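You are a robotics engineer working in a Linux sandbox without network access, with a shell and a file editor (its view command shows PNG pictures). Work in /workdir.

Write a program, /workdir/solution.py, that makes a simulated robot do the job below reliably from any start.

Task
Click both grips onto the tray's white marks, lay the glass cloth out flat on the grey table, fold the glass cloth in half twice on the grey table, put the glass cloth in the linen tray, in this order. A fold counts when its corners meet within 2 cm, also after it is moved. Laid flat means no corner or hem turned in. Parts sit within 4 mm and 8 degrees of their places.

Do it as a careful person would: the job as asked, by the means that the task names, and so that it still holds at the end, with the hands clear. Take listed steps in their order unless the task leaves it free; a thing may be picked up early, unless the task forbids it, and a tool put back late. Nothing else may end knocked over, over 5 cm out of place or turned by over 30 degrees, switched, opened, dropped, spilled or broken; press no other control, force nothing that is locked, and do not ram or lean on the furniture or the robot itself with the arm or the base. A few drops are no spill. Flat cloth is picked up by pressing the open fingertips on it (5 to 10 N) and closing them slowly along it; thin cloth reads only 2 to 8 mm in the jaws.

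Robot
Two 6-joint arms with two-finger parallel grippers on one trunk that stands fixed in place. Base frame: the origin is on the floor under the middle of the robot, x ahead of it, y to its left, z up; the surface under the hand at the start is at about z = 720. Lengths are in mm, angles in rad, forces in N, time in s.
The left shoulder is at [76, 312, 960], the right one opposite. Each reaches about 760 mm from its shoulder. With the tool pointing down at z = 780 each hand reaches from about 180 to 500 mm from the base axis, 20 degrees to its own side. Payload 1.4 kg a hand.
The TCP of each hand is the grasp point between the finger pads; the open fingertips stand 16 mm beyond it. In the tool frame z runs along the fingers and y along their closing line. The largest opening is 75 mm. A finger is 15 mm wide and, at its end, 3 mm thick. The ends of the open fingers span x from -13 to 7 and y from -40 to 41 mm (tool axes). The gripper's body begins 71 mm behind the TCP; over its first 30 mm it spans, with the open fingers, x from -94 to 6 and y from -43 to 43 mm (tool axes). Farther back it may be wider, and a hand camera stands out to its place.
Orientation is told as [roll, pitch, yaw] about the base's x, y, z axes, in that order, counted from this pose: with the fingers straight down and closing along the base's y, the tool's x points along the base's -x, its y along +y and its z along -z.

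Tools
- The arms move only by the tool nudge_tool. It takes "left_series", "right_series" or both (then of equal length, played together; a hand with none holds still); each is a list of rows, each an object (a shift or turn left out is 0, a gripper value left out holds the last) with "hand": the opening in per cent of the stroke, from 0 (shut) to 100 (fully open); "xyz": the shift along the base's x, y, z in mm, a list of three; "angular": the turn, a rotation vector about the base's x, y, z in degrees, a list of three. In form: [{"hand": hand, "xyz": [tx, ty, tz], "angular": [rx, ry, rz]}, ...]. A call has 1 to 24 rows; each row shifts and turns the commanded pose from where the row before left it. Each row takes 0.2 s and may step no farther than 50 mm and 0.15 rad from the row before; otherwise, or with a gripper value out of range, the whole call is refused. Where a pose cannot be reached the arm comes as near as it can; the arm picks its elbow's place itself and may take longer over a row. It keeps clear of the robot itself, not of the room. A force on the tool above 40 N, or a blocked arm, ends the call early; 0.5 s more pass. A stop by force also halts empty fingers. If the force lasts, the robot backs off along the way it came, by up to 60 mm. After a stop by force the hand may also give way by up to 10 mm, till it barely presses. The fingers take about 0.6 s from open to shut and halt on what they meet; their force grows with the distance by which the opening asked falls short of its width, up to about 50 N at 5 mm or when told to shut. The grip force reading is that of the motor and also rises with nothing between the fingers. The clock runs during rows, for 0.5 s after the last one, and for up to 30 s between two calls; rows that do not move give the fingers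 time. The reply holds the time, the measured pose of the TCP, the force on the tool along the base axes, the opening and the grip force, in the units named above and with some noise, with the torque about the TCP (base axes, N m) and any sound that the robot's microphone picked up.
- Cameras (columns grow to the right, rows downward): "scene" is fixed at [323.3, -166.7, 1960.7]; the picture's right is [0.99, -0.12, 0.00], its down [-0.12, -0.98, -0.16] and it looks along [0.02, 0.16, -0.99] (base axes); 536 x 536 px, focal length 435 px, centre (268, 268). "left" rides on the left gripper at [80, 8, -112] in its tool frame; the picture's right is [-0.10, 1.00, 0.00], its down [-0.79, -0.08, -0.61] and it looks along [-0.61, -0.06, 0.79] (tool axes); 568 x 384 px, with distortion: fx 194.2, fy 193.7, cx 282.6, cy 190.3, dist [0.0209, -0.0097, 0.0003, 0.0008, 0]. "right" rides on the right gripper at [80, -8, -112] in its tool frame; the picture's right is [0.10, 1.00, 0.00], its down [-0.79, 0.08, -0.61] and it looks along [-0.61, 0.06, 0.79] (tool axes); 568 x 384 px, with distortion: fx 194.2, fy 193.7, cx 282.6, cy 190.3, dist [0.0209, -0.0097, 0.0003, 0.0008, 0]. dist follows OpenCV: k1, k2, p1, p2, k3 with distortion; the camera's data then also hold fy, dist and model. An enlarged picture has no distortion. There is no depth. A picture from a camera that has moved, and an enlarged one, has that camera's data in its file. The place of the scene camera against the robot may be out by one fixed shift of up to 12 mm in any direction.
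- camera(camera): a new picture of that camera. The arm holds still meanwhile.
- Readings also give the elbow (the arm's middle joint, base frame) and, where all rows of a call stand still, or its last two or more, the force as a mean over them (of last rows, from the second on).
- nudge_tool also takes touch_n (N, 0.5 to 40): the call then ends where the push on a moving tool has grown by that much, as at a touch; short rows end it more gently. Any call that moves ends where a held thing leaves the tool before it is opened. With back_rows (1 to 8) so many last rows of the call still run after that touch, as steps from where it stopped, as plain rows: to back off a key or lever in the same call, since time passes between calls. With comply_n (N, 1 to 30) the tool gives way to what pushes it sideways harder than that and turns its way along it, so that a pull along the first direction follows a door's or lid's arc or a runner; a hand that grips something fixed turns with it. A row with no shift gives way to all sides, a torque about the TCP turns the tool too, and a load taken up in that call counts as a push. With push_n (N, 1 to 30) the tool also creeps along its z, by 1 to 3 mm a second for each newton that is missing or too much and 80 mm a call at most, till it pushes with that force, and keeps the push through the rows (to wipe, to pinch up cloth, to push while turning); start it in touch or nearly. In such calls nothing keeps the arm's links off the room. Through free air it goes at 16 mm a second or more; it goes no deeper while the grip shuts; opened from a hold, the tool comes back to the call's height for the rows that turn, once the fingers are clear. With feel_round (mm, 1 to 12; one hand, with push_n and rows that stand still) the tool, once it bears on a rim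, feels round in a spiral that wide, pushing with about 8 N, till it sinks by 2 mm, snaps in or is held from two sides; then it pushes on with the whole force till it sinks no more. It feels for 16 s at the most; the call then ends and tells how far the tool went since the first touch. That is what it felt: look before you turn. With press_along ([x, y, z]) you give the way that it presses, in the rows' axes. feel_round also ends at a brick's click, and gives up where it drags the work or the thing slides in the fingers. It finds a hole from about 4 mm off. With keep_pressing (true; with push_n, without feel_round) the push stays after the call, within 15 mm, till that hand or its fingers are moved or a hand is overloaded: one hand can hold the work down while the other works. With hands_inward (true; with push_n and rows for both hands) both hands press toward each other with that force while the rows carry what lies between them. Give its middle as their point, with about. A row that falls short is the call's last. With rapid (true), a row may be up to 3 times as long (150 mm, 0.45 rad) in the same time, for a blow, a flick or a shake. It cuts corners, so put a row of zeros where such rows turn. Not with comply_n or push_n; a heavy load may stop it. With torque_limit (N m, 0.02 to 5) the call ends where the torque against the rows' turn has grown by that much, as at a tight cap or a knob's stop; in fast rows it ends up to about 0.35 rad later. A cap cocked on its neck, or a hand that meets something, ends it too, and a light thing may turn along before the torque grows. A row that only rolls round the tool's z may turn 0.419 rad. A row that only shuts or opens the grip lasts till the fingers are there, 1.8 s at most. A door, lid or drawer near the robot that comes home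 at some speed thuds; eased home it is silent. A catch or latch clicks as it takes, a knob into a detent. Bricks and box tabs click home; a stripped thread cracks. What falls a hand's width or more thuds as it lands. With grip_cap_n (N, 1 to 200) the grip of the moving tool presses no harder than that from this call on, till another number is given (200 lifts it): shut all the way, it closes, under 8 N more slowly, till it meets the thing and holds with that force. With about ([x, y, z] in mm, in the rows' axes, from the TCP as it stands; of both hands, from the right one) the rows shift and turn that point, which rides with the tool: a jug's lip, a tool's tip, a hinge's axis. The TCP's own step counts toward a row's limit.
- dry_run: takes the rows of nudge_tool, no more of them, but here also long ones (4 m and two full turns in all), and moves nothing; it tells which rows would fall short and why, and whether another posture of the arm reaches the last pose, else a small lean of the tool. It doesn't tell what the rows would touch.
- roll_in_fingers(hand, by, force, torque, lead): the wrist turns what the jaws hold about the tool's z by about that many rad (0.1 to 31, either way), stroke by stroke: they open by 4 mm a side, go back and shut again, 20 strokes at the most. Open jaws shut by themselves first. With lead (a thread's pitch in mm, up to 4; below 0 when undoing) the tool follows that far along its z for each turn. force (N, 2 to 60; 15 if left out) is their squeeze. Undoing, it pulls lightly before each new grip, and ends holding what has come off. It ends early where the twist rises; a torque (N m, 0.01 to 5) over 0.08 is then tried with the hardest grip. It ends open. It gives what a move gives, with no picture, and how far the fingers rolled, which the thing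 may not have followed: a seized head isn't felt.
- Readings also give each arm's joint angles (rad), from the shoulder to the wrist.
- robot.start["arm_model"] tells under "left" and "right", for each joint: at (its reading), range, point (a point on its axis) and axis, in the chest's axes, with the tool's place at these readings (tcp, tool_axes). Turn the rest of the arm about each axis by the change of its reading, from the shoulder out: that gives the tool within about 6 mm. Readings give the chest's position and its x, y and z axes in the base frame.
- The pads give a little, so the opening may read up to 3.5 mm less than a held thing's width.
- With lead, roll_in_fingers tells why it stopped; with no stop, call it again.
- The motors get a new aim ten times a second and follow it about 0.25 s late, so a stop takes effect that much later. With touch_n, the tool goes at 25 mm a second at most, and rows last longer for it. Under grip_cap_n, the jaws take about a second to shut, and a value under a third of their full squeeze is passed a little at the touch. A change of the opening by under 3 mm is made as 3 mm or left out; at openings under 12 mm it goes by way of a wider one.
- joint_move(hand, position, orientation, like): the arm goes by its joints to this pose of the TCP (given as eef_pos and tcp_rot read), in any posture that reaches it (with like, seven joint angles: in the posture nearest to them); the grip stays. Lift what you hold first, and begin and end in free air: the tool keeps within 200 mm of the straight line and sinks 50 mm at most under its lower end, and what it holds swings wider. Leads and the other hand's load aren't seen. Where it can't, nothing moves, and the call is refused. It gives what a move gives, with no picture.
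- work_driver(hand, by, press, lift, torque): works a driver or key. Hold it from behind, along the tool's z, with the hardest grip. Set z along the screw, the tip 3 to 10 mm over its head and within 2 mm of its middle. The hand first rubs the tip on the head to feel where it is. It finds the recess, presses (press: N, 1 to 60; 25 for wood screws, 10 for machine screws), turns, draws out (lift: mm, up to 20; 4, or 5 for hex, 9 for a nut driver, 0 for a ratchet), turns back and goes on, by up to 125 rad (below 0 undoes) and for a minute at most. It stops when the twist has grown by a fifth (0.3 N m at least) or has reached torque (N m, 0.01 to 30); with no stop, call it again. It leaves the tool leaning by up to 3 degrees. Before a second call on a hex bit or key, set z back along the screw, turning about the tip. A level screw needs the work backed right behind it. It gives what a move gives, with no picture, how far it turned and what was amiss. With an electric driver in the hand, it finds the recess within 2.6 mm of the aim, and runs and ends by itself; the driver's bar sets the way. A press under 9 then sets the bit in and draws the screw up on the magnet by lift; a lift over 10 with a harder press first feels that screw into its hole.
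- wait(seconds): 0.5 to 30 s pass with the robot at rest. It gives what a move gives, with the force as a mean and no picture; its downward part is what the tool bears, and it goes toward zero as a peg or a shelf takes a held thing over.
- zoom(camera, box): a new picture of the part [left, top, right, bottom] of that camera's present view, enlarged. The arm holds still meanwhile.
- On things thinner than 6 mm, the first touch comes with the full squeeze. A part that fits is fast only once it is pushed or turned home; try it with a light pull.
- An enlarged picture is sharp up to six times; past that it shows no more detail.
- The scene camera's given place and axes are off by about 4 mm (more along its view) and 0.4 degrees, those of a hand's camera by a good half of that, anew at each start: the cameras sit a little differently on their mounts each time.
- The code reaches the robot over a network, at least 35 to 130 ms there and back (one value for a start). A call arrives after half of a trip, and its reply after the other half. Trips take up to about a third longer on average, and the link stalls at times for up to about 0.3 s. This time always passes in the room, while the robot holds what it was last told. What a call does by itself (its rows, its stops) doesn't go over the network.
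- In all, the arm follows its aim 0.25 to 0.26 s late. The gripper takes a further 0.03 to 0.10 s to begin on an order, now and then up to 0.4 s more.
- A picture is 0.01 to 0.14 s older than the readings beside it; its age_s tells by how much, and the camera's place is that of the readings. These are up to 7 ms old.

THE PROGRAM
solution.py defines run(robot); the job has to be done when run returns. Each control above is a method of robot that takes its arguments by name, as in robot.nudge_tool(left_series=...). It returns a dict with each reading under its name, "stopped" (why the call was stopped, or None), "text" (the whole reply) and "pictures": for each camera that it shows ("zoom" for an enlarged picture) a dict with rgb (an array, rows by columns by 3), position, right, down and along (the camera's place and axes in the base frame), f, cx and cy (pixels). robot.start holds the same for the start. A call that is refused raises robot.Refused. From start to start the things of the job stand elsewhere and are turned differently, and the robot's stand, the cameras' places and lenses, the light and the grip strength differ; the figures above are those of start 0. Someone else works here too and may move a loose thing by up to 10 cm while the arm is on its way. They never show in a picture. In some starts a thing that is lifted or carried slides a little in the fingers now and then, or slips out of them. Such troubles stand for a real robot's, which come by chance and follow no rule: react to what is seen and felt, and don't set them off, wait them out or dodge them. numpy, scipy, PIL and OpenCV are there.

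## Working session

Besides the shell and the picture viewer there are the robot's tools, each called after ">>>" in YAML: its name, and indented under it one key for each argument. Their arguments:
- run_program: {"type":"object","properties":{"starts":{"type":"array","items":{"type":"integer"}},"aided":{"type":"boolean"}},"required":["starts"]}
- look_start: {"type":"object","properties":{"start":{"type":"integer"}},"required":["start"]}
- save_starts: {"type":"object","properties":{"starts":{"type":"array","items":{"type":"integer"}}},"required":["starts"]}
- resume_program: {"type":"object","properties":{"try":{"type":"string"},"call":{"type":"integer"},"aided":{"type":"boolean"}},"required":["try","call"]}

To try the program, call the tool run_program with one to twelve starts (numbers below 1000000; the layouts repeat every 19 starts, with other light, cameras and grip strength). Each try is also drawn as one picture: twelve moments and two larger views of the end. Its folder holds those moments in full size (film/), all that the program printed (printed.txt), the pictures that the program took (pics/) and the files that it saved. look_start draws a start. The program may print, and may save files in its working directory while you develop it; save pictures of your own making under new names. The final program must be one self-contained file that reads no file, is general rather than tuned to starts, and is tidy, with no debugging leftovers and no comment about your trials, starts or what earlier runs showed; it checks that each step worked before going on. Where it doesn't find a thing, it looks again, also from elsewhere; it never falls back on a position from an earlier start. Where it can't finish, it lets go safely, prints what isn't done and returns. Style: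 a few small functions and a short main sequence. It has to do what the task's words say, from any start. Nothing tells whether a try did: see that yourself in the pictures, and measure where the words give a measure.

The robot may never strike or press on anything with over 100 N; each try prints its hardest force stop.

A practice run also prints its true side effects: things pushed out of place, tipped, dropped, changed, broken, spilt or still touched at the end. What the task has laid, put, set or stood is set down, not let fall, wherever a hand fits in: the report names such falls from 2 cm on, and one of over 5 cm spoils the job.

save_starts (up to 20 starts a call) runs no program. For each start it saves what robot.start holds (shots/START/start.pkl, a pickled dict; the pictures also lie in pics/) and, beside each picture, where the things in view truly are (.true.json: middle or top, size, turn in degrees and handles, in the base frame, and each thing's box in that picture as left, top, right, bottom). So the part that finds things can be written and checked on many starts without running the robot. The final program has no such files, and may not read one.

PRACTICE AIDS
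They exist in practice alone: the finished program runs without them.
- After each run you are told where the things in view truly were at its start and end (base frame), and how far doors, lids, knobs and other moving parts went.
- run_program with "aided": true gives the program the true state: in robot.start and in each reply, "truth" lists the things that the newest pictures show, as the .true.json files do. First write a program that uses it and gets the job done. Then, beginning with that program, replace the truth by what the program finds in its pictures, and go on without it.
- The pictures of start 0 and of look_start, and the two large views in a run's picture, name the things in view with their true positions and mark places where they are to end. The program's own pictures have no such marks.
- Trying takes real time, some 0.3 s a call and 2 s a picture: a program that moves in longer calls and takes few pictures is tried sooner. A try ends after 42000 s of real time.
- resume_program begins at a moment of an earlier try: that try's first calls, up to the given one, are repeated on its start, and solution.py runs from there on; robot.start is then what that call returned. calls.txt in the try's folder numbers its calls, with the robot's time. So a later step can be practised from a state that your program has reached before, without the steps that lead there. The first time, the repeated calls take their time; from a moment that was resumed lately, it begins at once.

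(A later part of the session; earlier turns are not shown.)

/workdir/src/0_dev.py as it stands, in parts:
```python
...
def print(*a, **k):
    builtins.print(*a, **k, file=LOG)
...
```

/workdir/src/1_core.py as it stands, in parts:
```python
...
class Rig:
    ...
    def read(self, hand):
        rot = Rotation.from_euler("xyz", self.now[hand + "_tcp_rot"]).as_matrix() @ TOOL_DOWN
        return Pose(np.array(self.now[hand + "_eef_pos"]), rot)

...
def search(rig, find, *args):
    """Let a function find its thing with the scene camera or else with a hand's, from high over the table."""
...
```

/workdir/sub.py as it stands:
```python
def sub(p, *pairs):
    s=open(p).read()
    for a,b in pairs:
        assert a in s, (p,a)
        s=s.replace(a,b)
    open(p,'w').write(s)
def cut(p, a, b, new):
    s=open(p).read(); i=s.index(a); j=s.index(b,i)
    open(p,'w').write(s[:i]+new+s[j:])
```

View /workdir/runs/198_start169/film.png

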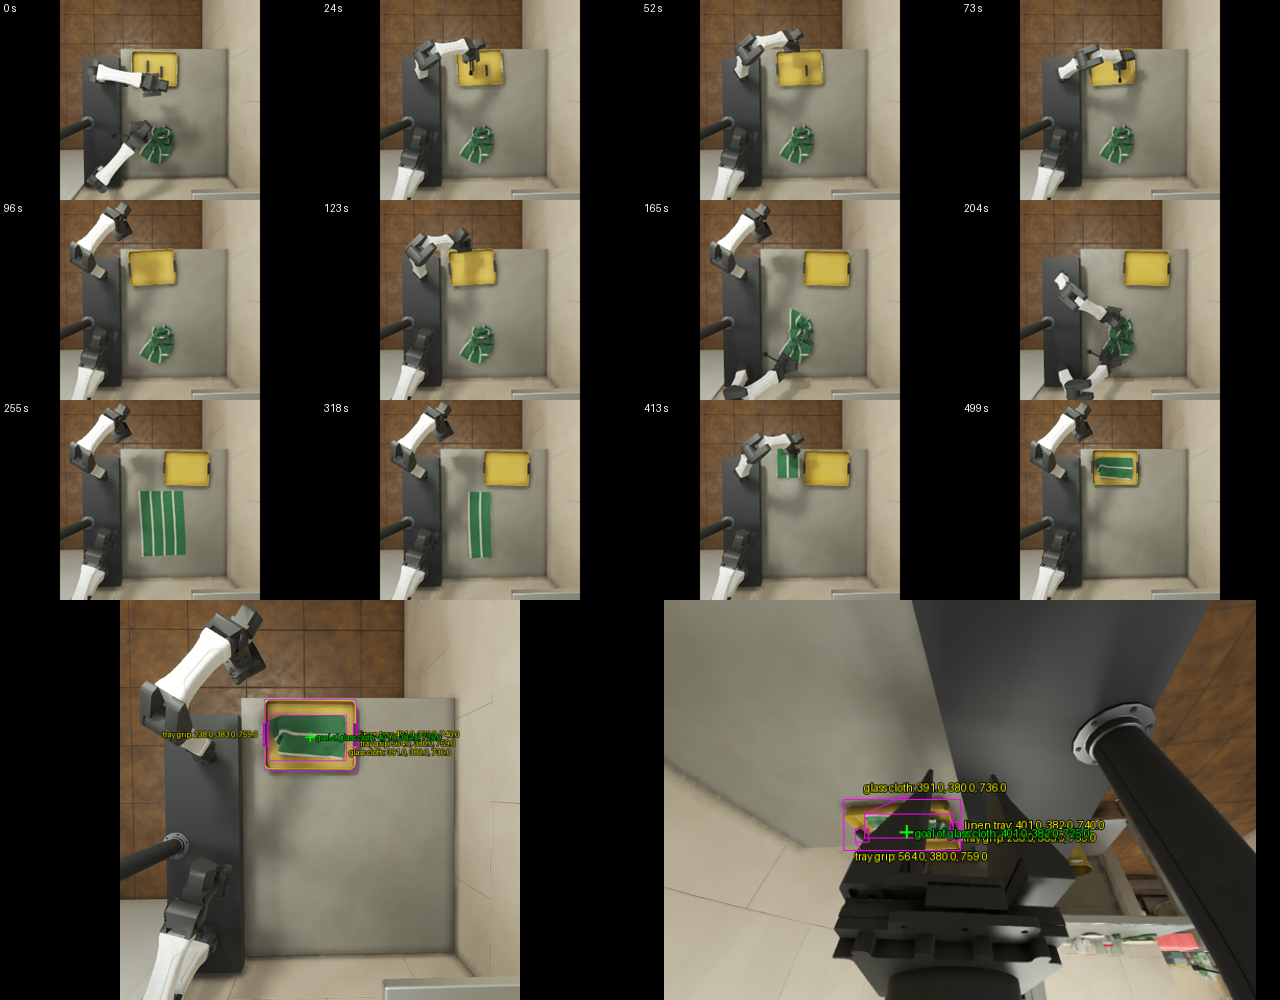

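```bash
cd /workdir && sed -n 395,640p src/5_cloth.py; cat src/6_main.py
```

```text
    with suppress(Trouble):
        rig.locate("right", tray.outline, yellowness)
    sight_end()
    rig.settle(over(-40, 57), within=2, tries=2)
    sight_end()
    for tries_left in (2, 1, 0):
        rig.settle(over(-17, 57), within=2, tries=2)
        rig.settle(over(0, 14), within=2, tries=1)
        sight_end()
        if abs((rig.pose("right").pos - place) @ heading(line)) < 3.5 or not tries_left:
            break
        rig.move(over(-47, 92), step=15)
    rig.jaws(["right"], 14, 34, 34)
    rig.move(through(over(6, 32), over(6, 70)), step=10)


def rolled_back(cloth):
    """How far from the packet's loose end the edges of its top layers show."""
    points = grid(cloth.point(0, 1) - 60 * heading(cloth.line + 90), (60, 66), cloth.line - 90)
    steep = np.abs(ndimage.gaussian_filter(np.log(cloth.view.sample(points, lightness) + 10), (1, 2), order=(1, 0))) > 0.022
    green = ndimage.binary_erosion((cloth.view.sample(points, greenness) > 0)[[15, -1]].all(0), iterations=4, border_value=1)
    return np.percentile(np.r_[0, (steep * np.arange(len(steep))[:, None]).max(0)[green]], 75)


def spreader(pin, way, opening, roll):
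    """The left tool with one finger at a pin and the other one further along a way, lifted by a roll."""
    return {"left": Pose(pin.pos + opening / 2 * (way + np.radians(roll) * UP), tilted(pin.rot, -way, roll))}


def pin_down(rig, cloth, back, aside, opening, roll):
    """Stand the left fingers on the packet, the rear one at a distance from the loose end; gives that finger's pose."""
    way, end = heading(cloth.line + 90), end_of(rig, cloth, "left")
    pin = leaning(rig, "left", at(end - back * way + aside * heading(cloth.line), TOUCH + 4), cloth.line, (15, 20, 27, 10))
    goals = spreader(pin, way, opening, roll)
    approach(rig, cloth, goals, opening)
    return Pose(at(bear_down(rig, goals, 8, 1 if roll else 2)["left"].pos - opening / 2 * way, pin.pos[2]), pin.rot)


def stroke(rig, cloth, pin, stages, force):
    """Move the free finger through stages of opening and roll while the other one stays on its pin."""
    path = through(*(spreader(pin, heading(cloth.line + 90), *stage) for stage in stages))
    with suppress(Trouble):
        rig.move(path, load=force * UP, openings=[opening for opening, _ in stages])


def lift_off(rig, hands):
    rig.move({h: [raised(rig.pose(h), height) for height in (0, 45)] for h in hands}, step=12)


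def unroll(rig, cloth):
    """Pin the packet behind its rolled hem with one finger, and push the roll open with the other."""
    pin = pin_down(rig, cloth, rolled_back(cloth) + 26, -25, 13, 3)
    peek(rig, ["left"], "pinned")  # DEV
    stroke(rig, cloth, pin, [(opening, 3) for opening in np.linspace(13, STROKE, 9)], 7)
    peek(rig, ["left"], "stroked")  # DEV
    lift_off(rig, ["left"])
    park(rig, ["left"])


def uncurl(rig, cloth):
    """Pin the packet with one finger, stroke its curled corners down with the other, and bend them the other way."""
    pin = pin_down(rig, cloth, 75, -55, 26, 0)
    stroke(rig, cloth, pin, ((26, 3), (33, 4.5), (40, 5), (48, 4), (55, 3.5), (62, 3)), 6)
    stroke(rig, cloth, pin, [(opening, 0) for opening in (62, 62, 55, 48, 41, 34)], 11)
    peek(rig, ["left"], "gathered")  # DEV
    stroke(rig, cloth, pin, [(opening, 0) for opening in (42, 50, 58)], 7)
    lift_off(rig, ["left"])
    peek(rig, ["left"], "up")  # DEV
    park(rig, ["left"])


# ---------------------------------------------------------------- putting it away

LANE = 345.0  # the x along which the packet is pushed past the tray
OVERHANG = 33.0  # how far the packet's loose end juts over the table's edge to be taken


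def slide_to_edge(rig, cloth, edge):
    """Push the packet under the fingertips past the tray, till its loose end juts over the table's left edge."""
    line, way = cloth.line, heading(cloth.line + 90)
    loose, closed = (end_of(rig, cloth, hand) for hand in HANDS)
    start = holding(rig, "left", at(loose - 75 * way, TOUCH + 4), facing(line - 30, 10))
    approach(rig, cloth, {"left": start}, 20)
    rig.settle({"left": raised(start, 8)}, within=2, tries=2)
    rig.move({"left": raised(start, 1)}, step=8)
    rig.press({"left": start}, 6)
    fold, trim = edge + OVERHANG - LONG / 2, rig.trim["left"].copy()
    last = fold + (rig.pose("left").pos - closed) @ way
    places = [at((LANE, start.pos[1] + share * (last - start.pos[1])), TOUCH + 4) for share in (0.1, 0.5, 1)]
    path = [holding(rig, "left", place, facing(-30, 10)) for place in places]
    rig.move({"left": path}, step=15, load=6 * UP)
    for _ in range(4):
        miss = at(path[-1].pos - rig.pose("left").pos, 0)
        print("   miss", miss)  # DEV
        with suppress(Trouble):
            miss[1] = np.clip(fold - end_near(rig, (LANE, fold), -90)[1], miss[1] - 15, miss[1] + 15)
        print("   seen", miss)  # DEV
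        if -4 < miss[1] < 2.5:
            break
        rig.trim["left"][:3] += 0.8 * miss
        rig.move({"left": path[-1]}, step=8, load=6 * UP)
    rig.trim["left"], stop = trim, rig.pose("left")
    peek(rig, ["left"], "slid")  # DEV
    rig.press({"left": stop}, 6)  # the pull has to be off before the weight is, or the top layers would be drawn on
    rig.move({"left": [raised(stop, height) for height in (0, 45)]}, step=12)
    park(rig, ["left"])


def take_packet(rig, tray, place):
    """Bring one finger up under the end that juts out at a place on the table's edge, and shut the other on all four layers."""
    def jaw(out, height, opening=STROKE):
        return {"left": Pose(place + out * heading(90) + height * UP - TIP * rot[:, 2] - (opening / 2 + 1.5) * rot[:, 1], rot)}

    for lean in (10, 15, 20, 25, 30, 5, 0):
        rot = tilted(facing(15, lean), heading(105), 50)
        if all(rig.reaches("left", jaw(*stage)["left"]) for stage in ((50, 90), (50, -38), (10, -38))):
            break
    else:
        raise Trouble("the table's edge is out of reach")
    print("   lean", lean)  # DEV
    rig.jaws(["left"], STROKE)
    rig.travel(jaw(50, 90))
    with suppress(Trouble):
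        rig.locate("left", tray.outline, yellowness)
    rig.move(jaw(50, -5))
    rig.settle(jaw(45, -33), within=2, tries=2)
    rig.settle(jaw(11, -33), within=1.5)
    peek(rig, ["left"], "under")  # DEV
    rig.move(through(jaw(7, -22), jaw(8, -12), jaw(9, 3)), step=8)
    peek(rig, ["left"], "up")  # DEV
    with suppress(Trouble):
        rig.move(through(*(jaw(8, 3, opening) for opening in (55, 35, 14))), openings=(55, 35, 14))
    rig.jaws(["left"], 0)
    peek(rig, ["left"], f"shut {rig.width('left')}")  # DEV
    if not 2.8 < rig.width("left") < 6.5:
        rig.jaws(["left"], 35)
        rig.move(through(jaw(45, 3, 35), jaw(50, 50, 35)), step=12)
        raise Trouble("the fingers do not hold all four layers")


def lay_in_tray(rig, tray):
    """Let the packet hang from its level loose end, and draw it down into the tray away from the robot."""
    start, hem = rig.pose("left").pos, heading(0) @ rig.pose("left").rot
    lean, last = np.degrees(np.arctan2(hem[2], -hem[0])), 83

    def carried(place, degrees, tilt=-20):  # with the wrist tipped back, the corners cannot fold under
        ahead = heading(degrees + 90)
        return holding(rig, "left", place, tilted(facing(degrees, lean), ahead, tilt), ahead)

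    def over(along, height):
        return carried(tray.point(along, 0, FLOOR + TIP + height), tray.yaw - 90, -20 if height > 100 else -8)

    rig.move({"left": [carried(start + (0, -18, 14), 0, 20), carried(start + (0, -36, 25), 0, -8)]}, step=15)
    rig.move({"left": [carried(start + (0, -112, 104), 0), carried(at(start + (0, -195, 0), TOUCH + 192), 0),
                       carried(at(start + (0, -180, 0), TOUCH + 295), -30), over(-130, 295), over(-146, 245)]}, step=20)
    peek(rig, ["left"], "hang")  # DEV
    check_hold(rig, ["left"], layers=2)
    wipe = ((-148, 226), (-115, 212), (-70, 197), (-20, 175))  # the fold is dragged along the floor, or it would roll as it lands
    rig.move({"left": [over(*stage) for stage in (*wipe, (20, 135), (50, 90), (75, 45), (last, 18))]}, step=14)
    peek(rig, ["left"], "low")  # DEV
    rig.move({"left": [over(last + opening / 2, 18) for opening in (14, 26)]}, openings=(14, 26))
    rig.move({"left": [over(last + 35, 18), over(last + 38, 45), over(last + 30, 90)]}, step=15)
    park(rig)


def stow_further(rig, cloth, tray, edge):
    """Take one step toward a packet that lies in the tray."""
    loose = cloth.point(0, 1)
    if loose[1] < edge + 14:
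        print("STEP slide")  # DEV
        slide_to_edge(rig, cloth, edge)
    else:
        print("STEP stow")  # DEV
        take_packet(rig, tray, at((loose[0] - 9, edge), TABLE))
        lay_in_tray(rig, tray)


# ---------------------------------------------------------------- the job

UNFOLDED, FOLDED_ONCE, FOLDED_TWICE, SMOOTHED = range(4)
STUCK = ("it does not lie flat", "the first fold failed", "the second fold failed", "it is folded, but still on the table")


def make_room(rig):
    """Slide the tray away along the table's left edge; gives that edge's y."""
    tray = search(rig, find_tray)
    edge = search(rig, left_edge, tray)
    print("   edges", edge, [(t["top"][0] - 390, t["top"][1] + 475) for t in true_things(rig, "grey table")])  # DEV
    sight_tray(rig, tray)
    bring_tray(rig, Tray(np.array([LANE + 276, min(edge - 132, 372)]), 0.0, ()))
    return edge


def fold_and_stow(rig):
    """Look at the cloth and take the step that its shape calls for, till it lies folded in the tray."""
    make_room = (lambda rig: rig.resumed[0]) if hasattr(rig, "resumed") else globals()["make_room"]  # DEV
    edge, stage, unrolled = make_room(rig), UNFOLDED, 0
    stage = rig.resumed[1] if hasattr(rig, "resumed") else 0  # DEV
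    for count in range(18):
        try:
            tray, cloth = search(rig, find_tray), search(rig, Cloth)
            dump(rig)  # DEV
            middle = min(-45, tray.right_edge() - 290)
            print("   box", cloth.centre, cloth.size, round(cloth.line, 1), "folds", stage, "edge", edge)  # DEV
            if stage >= FOLDED_TWICE: print("   rolled", rolled_back(cloth))  # DEV
            if tray.level_under(cloth.centre) == FLOOR:
                break
            if stage == SMOOTHED and cloth.measures(PACKET, 60):
                stow_further(rig, cloth, tray, edge)
            elif stage == FOLDED_TWICE and cloth.measures(PACKET, 30):
                if rolled_back(cloth) > 48 and unrolled < 4:
                    unrolled += 1
                    print("STEP unroll")  # DEV
                    unroll(rig, cloth)
                else:
                    stage = SMOOTHED
                    print("STEP uncurl")  # DEV
                    uncurl(rig, cloth)
            elif stage != UNFOLDED and cloth.measures(STRIP, 18):
                stage = FOLDED_TWICE
                print("STEP fold2")  # DEV
                second_fold(rig, cloth, tray)
            elif ends := flat_ends(rig, cloth, pleat=12 if count < 5 else 22):
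                stage = FOLDED_ONCE
                print("STEP fold1")  # DEV
                first_fold(rig, cloth, ends, middle)
            else:
                stage = UNFOLDED
                print("STEP spread")  # DEV
                if count > 9: raise Exception("DEV stop")  # DEV
                spread_further(rig, middle)
        except Trouble as trouble:
            print(f"Looking again: {trouble}.")
            set_down(rig)
    else:
        raise Trouble(STUCK[stage])
    if not cloth.measures(PACKET, 24):
        raise Trouble("it is in the tray, but its folds have slipped")


def attempt(rig, what, step, *args):
    """Give what a step gives, or True; where it fails, let go and say what is not done."""
    try:
        return step(rig, *args) or True
    except Exception as trouble:
        print(f"Not done: {what} ({trouble}).")
        import traceback; builtins.print("FAILED", what, traceback.format_exc()[-600:])  # DEV
        with suppress(Trouble):
            set_down(rig)
        return False


def run(robot):
    rig = Rig(robot)
    with suppress(Trouble):
        park(rig)
    if home := attempt(rig, "any part of the job", search, find_tray):
        if attempt(rig, "clicking on both grips, and all work on the cloth", fit_grips):
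            attempt(rig, "folding the cloth and putting it in the tray", fold_and_stow)
        print("STEP home")  # DEV
        attempt(rig, "putting the tray back in its place", bring_tray, home, 18)
        Cloth(rig.look)  # DEV
```

```bash
cd /workdir && cat > dev/u30.py <<'E'
import re,glob,sys,numpy as np
rows=[]
for d in sorted(glob.glob('runs/1[789]*_start*')):
    n=int(d.split('/')[1][:3])
    if n<177: continue
    try: t=open(d+'/log.txt').read()
    except: continue
    m=re.search(r'edges (\S+) \[\((\S+), (\S+)\)\]',t)
    if not m or 'peek under' not in t: continue
    num=lambda s:[float(x) for x in re.findall(r'-?\d+\.?\d*',s)]
    e,te=float(m[1]),num(m[3].replace('float64',''))[0]
    i=t.index('peek under')
    T=[l for l in t[:i].split('\n') if l.strip().startswith('T [')][-1]
    c=np.array(num(T)[:12]).reshape(4,3)
    u=num(t[i:].split('\n')[0].split('c0')[0])
    w=re.search(r'peek shut (\S+)',t[i:])
    h=re.search(r'peek hang.*1-2 \[(.*?)\]',t[i:])
    s=t[:i].rsplit('STEP stow',1)[1]
    lean=re.search(r'lean (\d+)',s)[1]
    rows.append((c[1,2]+c[0,2],f"{d[5:]:14} edge err {e-te:5.1f} true {te:.0f} c1 out {c[1,1]-te:3.0f} z {c[1,2]-720:4.0f} c0 out {c[0,1]-te:3.0f} z {c[0,2]-720:4.0f} tcp out {u[1]-te:3.0f} z {u[2]:.0f} w {w and w[1]} lean {lean} {'LOOSE' if 'LOOSE' in s else ''} hang {h and num(h[1])[2]}"))
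for r in sorted(rows): print(r[1])
E
python3 dev/u30.py; grep -n "def end_near" -A28 src/4_see.py src/5_cloth.py; grep -n "def left_edge" -A32 src/*.py | cut -d- -f3- ; ls runs/198_start169 runs/198_start169/pics | tail -40
```

```text
src/5_cloth.py:273:def end_near(rig, guess, degrees):
src/5_cloth.py-274-    """The middle of the cloth's end that lies near a place, looking along the cloth toward it."""
src/5_cloth.py-275-    points = grid(at(guess, CLOTH_LEVEL), (50, 110), degrees)
src/5_cloth.py-276-    green = rig.look(guess, 120).sample(points, greenness) > 0
src/5_cloth.py-277-    across = green[:10].mean(0) > 0.8
src/5_cloth.py-278-    if across.sum() < 40:
src/5_cloth.py-279-        raise Trouble("the cloth's end is not in sight")
src/5_cloth.py-280-    last = len(green) - 1 - green[::-1, across].argmax(0)
src/5_cloth.py-281-    print("      end", last[::14] - 50)  # DEV
src/5_cloth.py-282-    return points[int(np.median(last)), 110]
src/5_cloth.py-283-
src/5_cloth.py-284-
src/5_cloth.py-285-def end_of(rig, cloth, hand):
src/5_cloth.py-286-    return end_near(rig, cloth.point(0, side_of(hand)), cloth.line + 90 * side_of(hand))
src/5_cloth.py-287-
src/5_cloth.py-288-
src/5_cloth.py-289-def stripe_border(view, place, line, reach=20, level=CLOTH_LEVEL - 1):
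src/5_cloth.py-290-    """The point near a place where, going along a bearing, the green gives way to a stripe."""
src/5_cloth.py-291-    points = grid(at(place, level), (reach, 6), line, 0.25)
src/5_cloth.py-292-    green = (view.sample(points, greenness) > 0).mean(1) > 0.5
src/5_cloth.py-293-    ends = np.nonzero(green[:-1] & ~green[1:])[0]
src/5_cloth.py-294-    if not len(ends):
src/5_cloth.py-295-        raise Trouble("a stripe is not in sight")
src/5_cloth.py-296-    return points[ends[0], 24]
src/5_cloth.py-297-
src/5_cloth.py-298-
src/5_cloth.py-299-def holds_middle(rig, hand, line):
src/5_cloth.py-300-    """Whether the next stripes show a pinch to be a small pleat right on the middle line."""
src/5_cloth.py-301-    view, place = rig.glance(hand), rig.pose(hand).pos
src/4_see.py:18:def left_edge(look, tray):
    """The y at which the floor shows beside the table, left of the tray."""
    points = grid(tray.point(50, 170, TABLE), (180, 130))
    view = look(points[180, 130], 180)
    floor = cluster(ndimage.binary_opening(view.sample(points, brownness) > 0, iterations=3), 5)
    floor &= (np.abs(tray.local(points)) > Tray.HALF + 6).any(-1)
    if floor.any(1).sum() < 60:
        raise Trouble("the table's edge is not in sight")
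    edge = np.percentile(points[0, floor[floor.any(1)].argmax(1), 1], 20)
    return edge - 14 * max(0.0, view.centre[1] - edge) / (view.centre[2] - TABLE)  # from beyond the edge, the top's side shows too


def box_means(image, step):
    """A function that gives, for each cell, the mean over a box at given distances (mm) from it."""
    pad = int(100 / step)
    sums = cv2.integral(np.pad(image.astype(np.float32), pad, mode="edge"))

    def mean(rows, cols):
        (top, bottom), (left, right) = (sorted(round(mm / step) + pad for mm in span) for span in (rows, cols))
        part = lambda row, col: sums[row:row + image.shape[0], col:col + image.shape[1]]
        return (part(bottom, right) - part(top, right) - part(bottom, left) + part(top, left)) / ((bottom - top) * (right - left))

    return mean


def find_corners(view, centre, half, bearings, step=2.0, doubt=1.0):
    """Corners of the cloth: a square green patch with bare table beyond it. A hem that does not show costs at most a doubt."""
    found = []
    for inward in bearings:
        points = grid(at(centre, CLOTH_LEVEL), half, inward, step)
        green, light = box_means(view.sample(points, greenness) > 0, step), box_means(view.sample(points, lightness) + 1, step)
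        for hand in HANDS:
            way = -side_of(hand) * np.array([1, 1])
512_left.json
512_left.png
514_zoom.json
514_zoom.png
515_left.json
515_left.png
519_zoom.json
519_zoom.png
520_left.json
520_left.png
524_zoom.json
524_zoom.png
525_left.json
525_left.png
528_zoom.json
528_zoom.png
529_left.json
529_left.png
535_zoom.json
535_zoom.png
536_zoom.json
536_zoom.png
537_zoom.json
537_zoom.png
538_zoom.json
538_zoom.png
543_zoom.json
543_zoom.png
544_zoom.json
544_zoom.png
547_left.json
547_left.png
563_zoom.json
563_zoom.png
564_zoom.json
564_zoom.png
565_zoom.json
565_zoom.png
566_zoom.json
566_zoom.pngTraceback (most recent call last):
  File "/workdir/dev/u30.py", line 13, in <module>
    T=[l for l in t[:i].split('\n') if l.strip().startswith('T [')][-1]
      ~~~~~~~~~~~~~~~~~~~~~~~~~~~~~~~~~~~~~~~~~~~~~~~~~~~~~~~~~~~~~^^^^
IndexError: list index out of range
```

```bash
cd /workdir && python3 - <<'E'
from sub import sub
sub('dev/u30.py',("    T=[l for l in t[:i].split('\\n') if l.strip().startswith('T [')][-1]\n","    T=[l for l in t[:i].split('\\n') if l.strip().startswith('T [')]\n    if not T: continue\n    T=T[-1]\n"))
E
python3 dev/u30.py
```

```text
(no output)
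```

```bash
cd /workdir && grep -n "edges\| T \|^T" runs/198_start169/log.txt | head; cat sec.sh
```

```text
50:   edges 521.9685234666033 [(157.0, 514.0)]
#!/bin/bash
# sec.sh RUN step starts... : log of that step
R=$1; S=$2; shift 2
for s in "$@"; do echo == $s; awk -v s="STEP $S" '/^STEP/{f=($0==s)} f' runs/${R}_start$s/log.txt | grep -v "locate\|STATE\|   tray\|corners\|felt\|  end \|box\|${X:-XXX}" | sed 's/np.float64//g; s/array//g; s/  */ /g; s/01,12,23,30,02,13://; s/TRUE cloth/T/; s/; the commanded.*//' | cut -c1-${W:-170}; done
```

```bash
cd /workdir && sed -i "s/startswith('T \[')/startswith('TRUE cloth')/" dev/u30.py && python3 dev/u30.py
```

```text
198_start169   edge err   8.0 true 514 c1 out  30 z  -17 c0 out  34 z  -20 tcp out   3 z 726 w 3.8 lean 25 LOOSE hang -254.0
187_start128   edge err  15.4 true 414 c1 out  30 z  -17 c0 out  35 z  -18 tcp out  13 z 727 w 3.9 lean 10 LOOSE hang 32.0
197_start158   edge err  12.7 true 514 c1 out  30 z  -16 c0 out  35 z  -19 tcp out   9 z 726 w 4.4 lean 20  hang -3.0
195_start155   edge err  13.5 true 464 c1 out  29 z  -15 c0 out  34 z  -18 tcp out  12 z 728 w 4.3 lean 10  hang 3.0
187_start137   edge err   5.2 true 414 c1 out  27 z  -15 c0 out  32 z  -17 tcp out   3 z 728 w 4.9 lean 10  hang -19.0
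195_start150   edge err   3.2 true 514 c1 out  28 z  -14 c0 out  32 z  -17 tcp out  -2 z 727 w 3.8 lean 25  hang 2.0
185_start118   edge err  17.7 true 414 c1 out  31 z  -13 c0 out  30 z  -16 tcp out  15 z 727 w 3.5 lean 10 LOOSE hang 11.0
185_start119   edge err  -0.3 true 414 c1 out  28 z  -14 c0 out  31 z  -14 tcp out  -2 z 727 w 4.8 lean 10  hang 14.0
188_start146   edge err   4.5 true 514 c1 out  28 z  -14 c0 out  30 z  -14 tcp out   1 z 726 w 3.7 lean 25  hang -3.0
195_start149   edge err  -2.2 true 514 c1 out  29 z  -13 c0 out  33 z  -15 tcp out  -4 z 727 w 4.5 lean 20  hang 18.0
197_start163   edge err   2.0 true 464 c1 out  31 z  -13 c0 out  34 z  -14 tcp out  -1 z 727 w 3.6 lean 10  hang 12.0
197_start147   edge err  15.5 true 414 c1 out  28 z  -10 c0 out  33 z  -13 tcp out  13 z 727 w 4.0 lean 10  hang 17.0
197_start522   edge err  -0.3 true 364 c1 out  31 z  -11 c0 out  35 z  -12 tcp out  -3 z 728 w 4.0 lean 10 LOOSE hang 8.0
198_start147   edge err  14.5 true 414 c1 out  27 z  -10 c0 out  31 z  -13 tcp out  13 z 728 w 4.3 lean 10  hang 11.0
198_start171   edge err  10.1 true 414 c1 out  28 z  -10 c0 out  33 z  -12 tcp out   8 z 727 w 5.1 lean 10  hang -6.0
195_start153   edge err  15.9 true 414 c1 out  31 z  -10 c0 out  31 z  -10 tcp out  13 z 727 w 3.8 lean 10  hang 21.0
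185_start104   edge err  -2.6 true 364 c1 out  28 z  -12 c0 out  29 z   -7 tcp out  -5 z 726 w 4.0 lean 10 LOOSE hang 9.0
187_start133   edge err  13.8 true 414 c1 out  29 z   -9 c0 out  33 z  -10 tcp out  12 z 728 w 3.9 lean 10  hang -5.0
187_start138   edge err   7.8 true 414 c1 out  29 z   -9 c0 out  32 z  -10 tcp out   5 z 727 w 4.0 lean 10  hang 6.0
198_start174   edge err  10.4 true 464 c1 out  28 z   -9 c0 out  34 z  -10 tcp out   8 z 727 w 4.0 lean 10  hang 1.0
198_start175   edge err  11.1 true 414 c1 out  26 z   -9 c0 out  31 z  -10 tcp out   9 z 727 w 3.6 lean 10  hang -1.0
188_start140   edge err   2.1 true 464 c1 out  24 z   -8 c0 out  28 z  -10 tcp out   1 z 726 w 3.8 lean 10  hang -2.0
185_start103   edge err  14.3 true 414 c1 out  27 z   -8 c0 out  32 z   -9 tcp out  13 z 727 w 3.8 lean 10  hang 20.0
185_start117   edge err   4.9 true 464 c1 out  26 z   -8 c0 out  29 z   -9 tcp out   4 z 727 w 3.9 lean 10 LOOSE hang 9.0
195_start143   edge err  -2.4 true 514 c1 out  28 z   -9 c0 out  28 z   -8 tcp out  -6 z 726 w 4.0 lean 20 LOOSE hang 16.0
197_start159   edge err  18.1 true 464 c1 out  26 z   -9 c0 out  32 z   -8 tcp out  15 z 726 w 3.2 lean 15  hang -18.0
198_start172   edge err  11.7 true 414 c1 out  30 z   -8 c0 out  35 z   -9 tcp out  10 z 727 w 4.8 lean 10  hang 7.0
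198_start173   edge err   6.4 true 464 c1 out  26 z   -8 c0 out  31 z   -9 tcp out   4 z 726 w 4.8 lean 10  hang 14.0
195_start154   edge err   1.6 true 464 c1 out  27 z   -8 c0 out  31 z   -8 tcp out   1 z 726 w 4.6 lean 10  hang 5.0
197_start157   edge err   5.5 true 414 c1 out  28 z   -7 c0 out  33 z   -9 tcp out   3 z 727 w 4.0 lean 10  hang 18.0
198_start168   edge err  14.1 true 514 c1 out  26 z   -8 c0 out  31 z   -8 tcp out  10 z 725 w 4.0 lean 25  hang 0.0
177_start109   edge err   0.6 true 414 c1 out  24 z   -7 c0 out  30 z   -8 tcp out  -2 z 727 w 3.7 lean 10  hang -15.0
185_start115   edge err   9.9 true 414 c1 out  27 z   -7 c0 out  32 z   -8 tcp out   7 z 727 w 3.9 lean 10  hang 14.0
187_start136   edge err  -3.2 true 464 c1 out  30 z   -7 c0 out  33 z   -8 tcp out  -6 z 727 w 3.9 lean 10  hang 14.0
195_start152   edge err   7.4 true 414 c1 out  25 z   -7 c0 out  29 z   -8 tcp out   7 z 727 w 4.1 lean 10  hang -4.0
197_start162   edge err  -0.3 true 514 c1 out  27 z   -7 c0 out  32 z   -8 tcp out  -4 z 727 w 4.0 lean 20 LOOSE hang 10.0
197_start164   edge err   9.4 true 414 c1 out  26 z   -7 c0 out  30 z   -8 tcp out   8 z 727 w 3.9 lean 10  hang 15.0
198_start156   edge err  19.1 true 414 c1 out  24 z   -7 c0 out  28 z   -8 tcp out  16 z 727 w 3.8 lean 10 LOOSE hang 7.0
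185_start500   edge err   3.0 true 514 c1 out  24 z   -7 c0 out  27 z   -7 tcp out  -1 z 726 w 4.7 lean 20  hang 19.0
188_start145   edge err   5.0 true 414 c1 out  26 z   -7 c0 out  30 z   -7 tcp out   2 z 728 w 4.4 lean 10 LOOSE hang 13.0
195_start148   edge err  10.0 true 414 c1 out  23 z   -6 c0 out  29 z   -8 tcp out   9 z 729 w 3.6 lean 10  hang 1.0
198_start170   edge err  -1.8 true 414 c1 out  27 z   -7 c0 out  30 z   -7 tcp out  -4 z 727 w 4.0 lean 10  hang 22.0
177_start113   edge err   9.6 true 414 c1 out  22 z   -6 c0 out  27 z   -7 tcp out   8 z 728 w 3.7 lean 10  hang -16.0
188_start137   edge err   5.6 true 414 c1 out  26 z   -6 c0 out  30 z   -6 tcp out   4 z 726 w 4.7 lean 10  hang -12.0
197_start156   edge err  19.6 true 414 c1 out  26 z   -6 c0 out  29 z   -6 tcp out  17 z 727 w 4.1 lean 10 LOOSE hang -3.0
177_start107   edge err  -1.1 true 414 c1 out  24 z   -5 c0 out  28 z   -5 tcp out  -3 z 727 w 3.9 lean 10  hang -5.0
187_start135   edge err   5.5 true 464 c1 out  22 z   -4 c0 out  29 z   -5 tcp out   3 z 727 w 3.9 lean 10  hang -10.0
198_start166   edge err  12.9 true 414 c1 out  23 z   -4 c0 out  29 z   -5 tcp out  11 z 727 w 4.8 lean 10 LOOSE hang 8.0
177_start105   edge err  14.6 true 514 c1 out  21 z   -4 c0 out  26 z   -4 tcp out  11 z 728 w 4.5 lean 20  hang -14.0
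185_start114   edge err  10.2 true 414 c1 out  22 z   -4 c0 out  28 z   -4 tcp out   9 z 727 w 4.9 lean 10 LOOSE hang 1.0
188_start128   edge err  15.9 true 414 c1 out  22 z   -4 c0 out  26 z   -4 tcp out  14 z 728 w 3.7 lean 10  hang -8.0
185_start511   edge err  12.7 true 514 c1 out  24 z   -4 c0 out  27 z   -3 tcp out   8 z 727 w 3.8 lean 25 LOOSE hang 10.0
187_start134   edge err   0.1 true 414 c1 out  19 z   -3 c0 out  23 z   -4 tcp out  -2 z 727 w 3.8 lean 10 LOOSE hang 6.0
188_start142   edge err  16.0 true 364 c1 out  20 z   -3 c0 out  26 z   -4 tcp out  15 z 727 w 4.1 lean 10  hang -7.0
198_start167   edge err  27.4 true 414 c1 out  19 z   -3 c0 out  27 z   -4 tcp out  26 z 727 w 4.0 lean 10  hang -20.0
185_start116   edge err  12.6 true 464 c1 out  21 z   -3 c0 out  25 z   -3 tcp out   9 z 727 w 4.7 lean 10 LOOSE hang -10.0
188_start139   edge err  14.9 true 514 c1 out  23 z   -3 c0 out  24 z   -3 tcp out  12 z 726 w 3.8 lean 20 LOOSE hang 2.0
195_start144   edge err   0.4 true 464 c1 out  23 z   -3 c0 out  28 z   -3 tcp out  -2 z 727 w 4.0 lean 10 LOOSE hang 12.0
177_start110   edge err   5.7 true 414 c1 out  23 z   -3 c0 out  23 z   -2 tcp out   3 z 728 w 4.0 lean 10  hang -6.0
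177_start111   edge err  -3.9 true 514 c1 out   3 z    1 c0 out  17 z   -6 tcp out  -9 z 726 w 4.8 lean 20  hang -26.0
187_start132   edge err   2.8 true 414 c1 out  23 z   -3 c0 out  26 z   -2 tcp out   0 z 728 w 3.9 lean 10  hang 0.0
188_start384   edge err   8.0 true 414 c1 out  22 z   -3 c0 out  25 z   -2 tcp out   6 z 726 w 4.1 lean 10 LOOSE hang 11.0
195_start151   edge err   4.3 true 414 c1 out  20 z   -2 c0 out  26 z   -2 tcp out   2 z 726 w 4.8 lean 10  hang -10.0
197_start165   edge err   8.2 true 514 c1 out  20 z   -2 c0 out  23 z   -1 tcp out   6 z 728 w 3.9 lean 20  hang -5.0
188_start127   edge err   2.1 true 514 c1 out  21 z   -1 c0 out  21 z   -1 tcp out  -2 z 727 w 4.0 lean 25  hang -5.0
188_start141   edge err  10.5 true 414 c1 out  18 z   -1 c0 out  25 z   -1 tcp out   9 z 727 w 3.8 lean 10  hang -15.0
197_start160   edge err   1.4 true 414 c1 out  17 z   -1 c0 out  24 z   -1 tcp out   0 z 726 w 3.8 lean 10 LOOSE hang 2.0
185_start112   edge err  -0.8 true 514 c1 out  18 z   -1 c0 out  24 z    0 tcp out  -4 z 727 w 4.8 lean 25  hang -11.0
197_start161   edge err   7.7 true 364 c1 out  18 z   -1 c0 out  23 z    0 tcp out   6 z 726 w 4.0 lean 10  hang -8.0
187_start129   edge err  11.4 true 414 c1 out  17 z    0 c0 out  22 z    0 tcp out   9 z 727 w 3.6 lean 10 LOOSE hang -3.0
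195_start147   edge err  15.3 true 414 c1 out  18 z   -1 c0 out  18 z    1 tcp out  13 z 726 w 5.8 lean 10 LOOSE hang 5.0
177_start106   edge err  14.1 true 464 c1 out  16 z    0 c0 out  22 z    1 tcp out  11 z 727 w 4.0 lean 10  hang -55.0
185_start506   edge err  16.1 true 414 c1 out  15 z    0 c0 out  20 z    1 tcp out  14 z 727 w 3.8 lean 10 LOOSE hang 5.0
187_start130   edge err   1.3 true 514 c1 out  19 z    0 c0 out  22 z    1 tcp out  -3 z 726 w 3.9 lean 25 LOOSE hang -2.0
188_start144   edge err   0.6 true 464 c1 out  20 z    0 c0 out  24 z    1 tcp out  -2 z 726 w 4.0 lean 10 LOOSE hang 15.0
177_start108   edge err  -7.2 true 514 c1 out  15 z    0 c0 out  20 z    2 tcp out -11 z 726 w 5.0 lean 20  hang 3.0
188_start143   edge err  -2.0 true 514 c1 out   4 z    1 c0 out   6 z    2 tcp out  -6 z 727 w 3.3 lean 20 LOOSE hang -1.0
195_start127   edge err   3.0 true 514 c1 out  15 z    1 c0 out  20 z    2 tcp out  -1 z 727 w 4.0 lean 25 LOOSE hang 6.0
187_start131   edge err   0.1 true 514 c1 out   6 z    1 c0 out  12 z    3 tcp out  -2 z 728 w 5.0 lean 20 LOOSE hang 11.0
```

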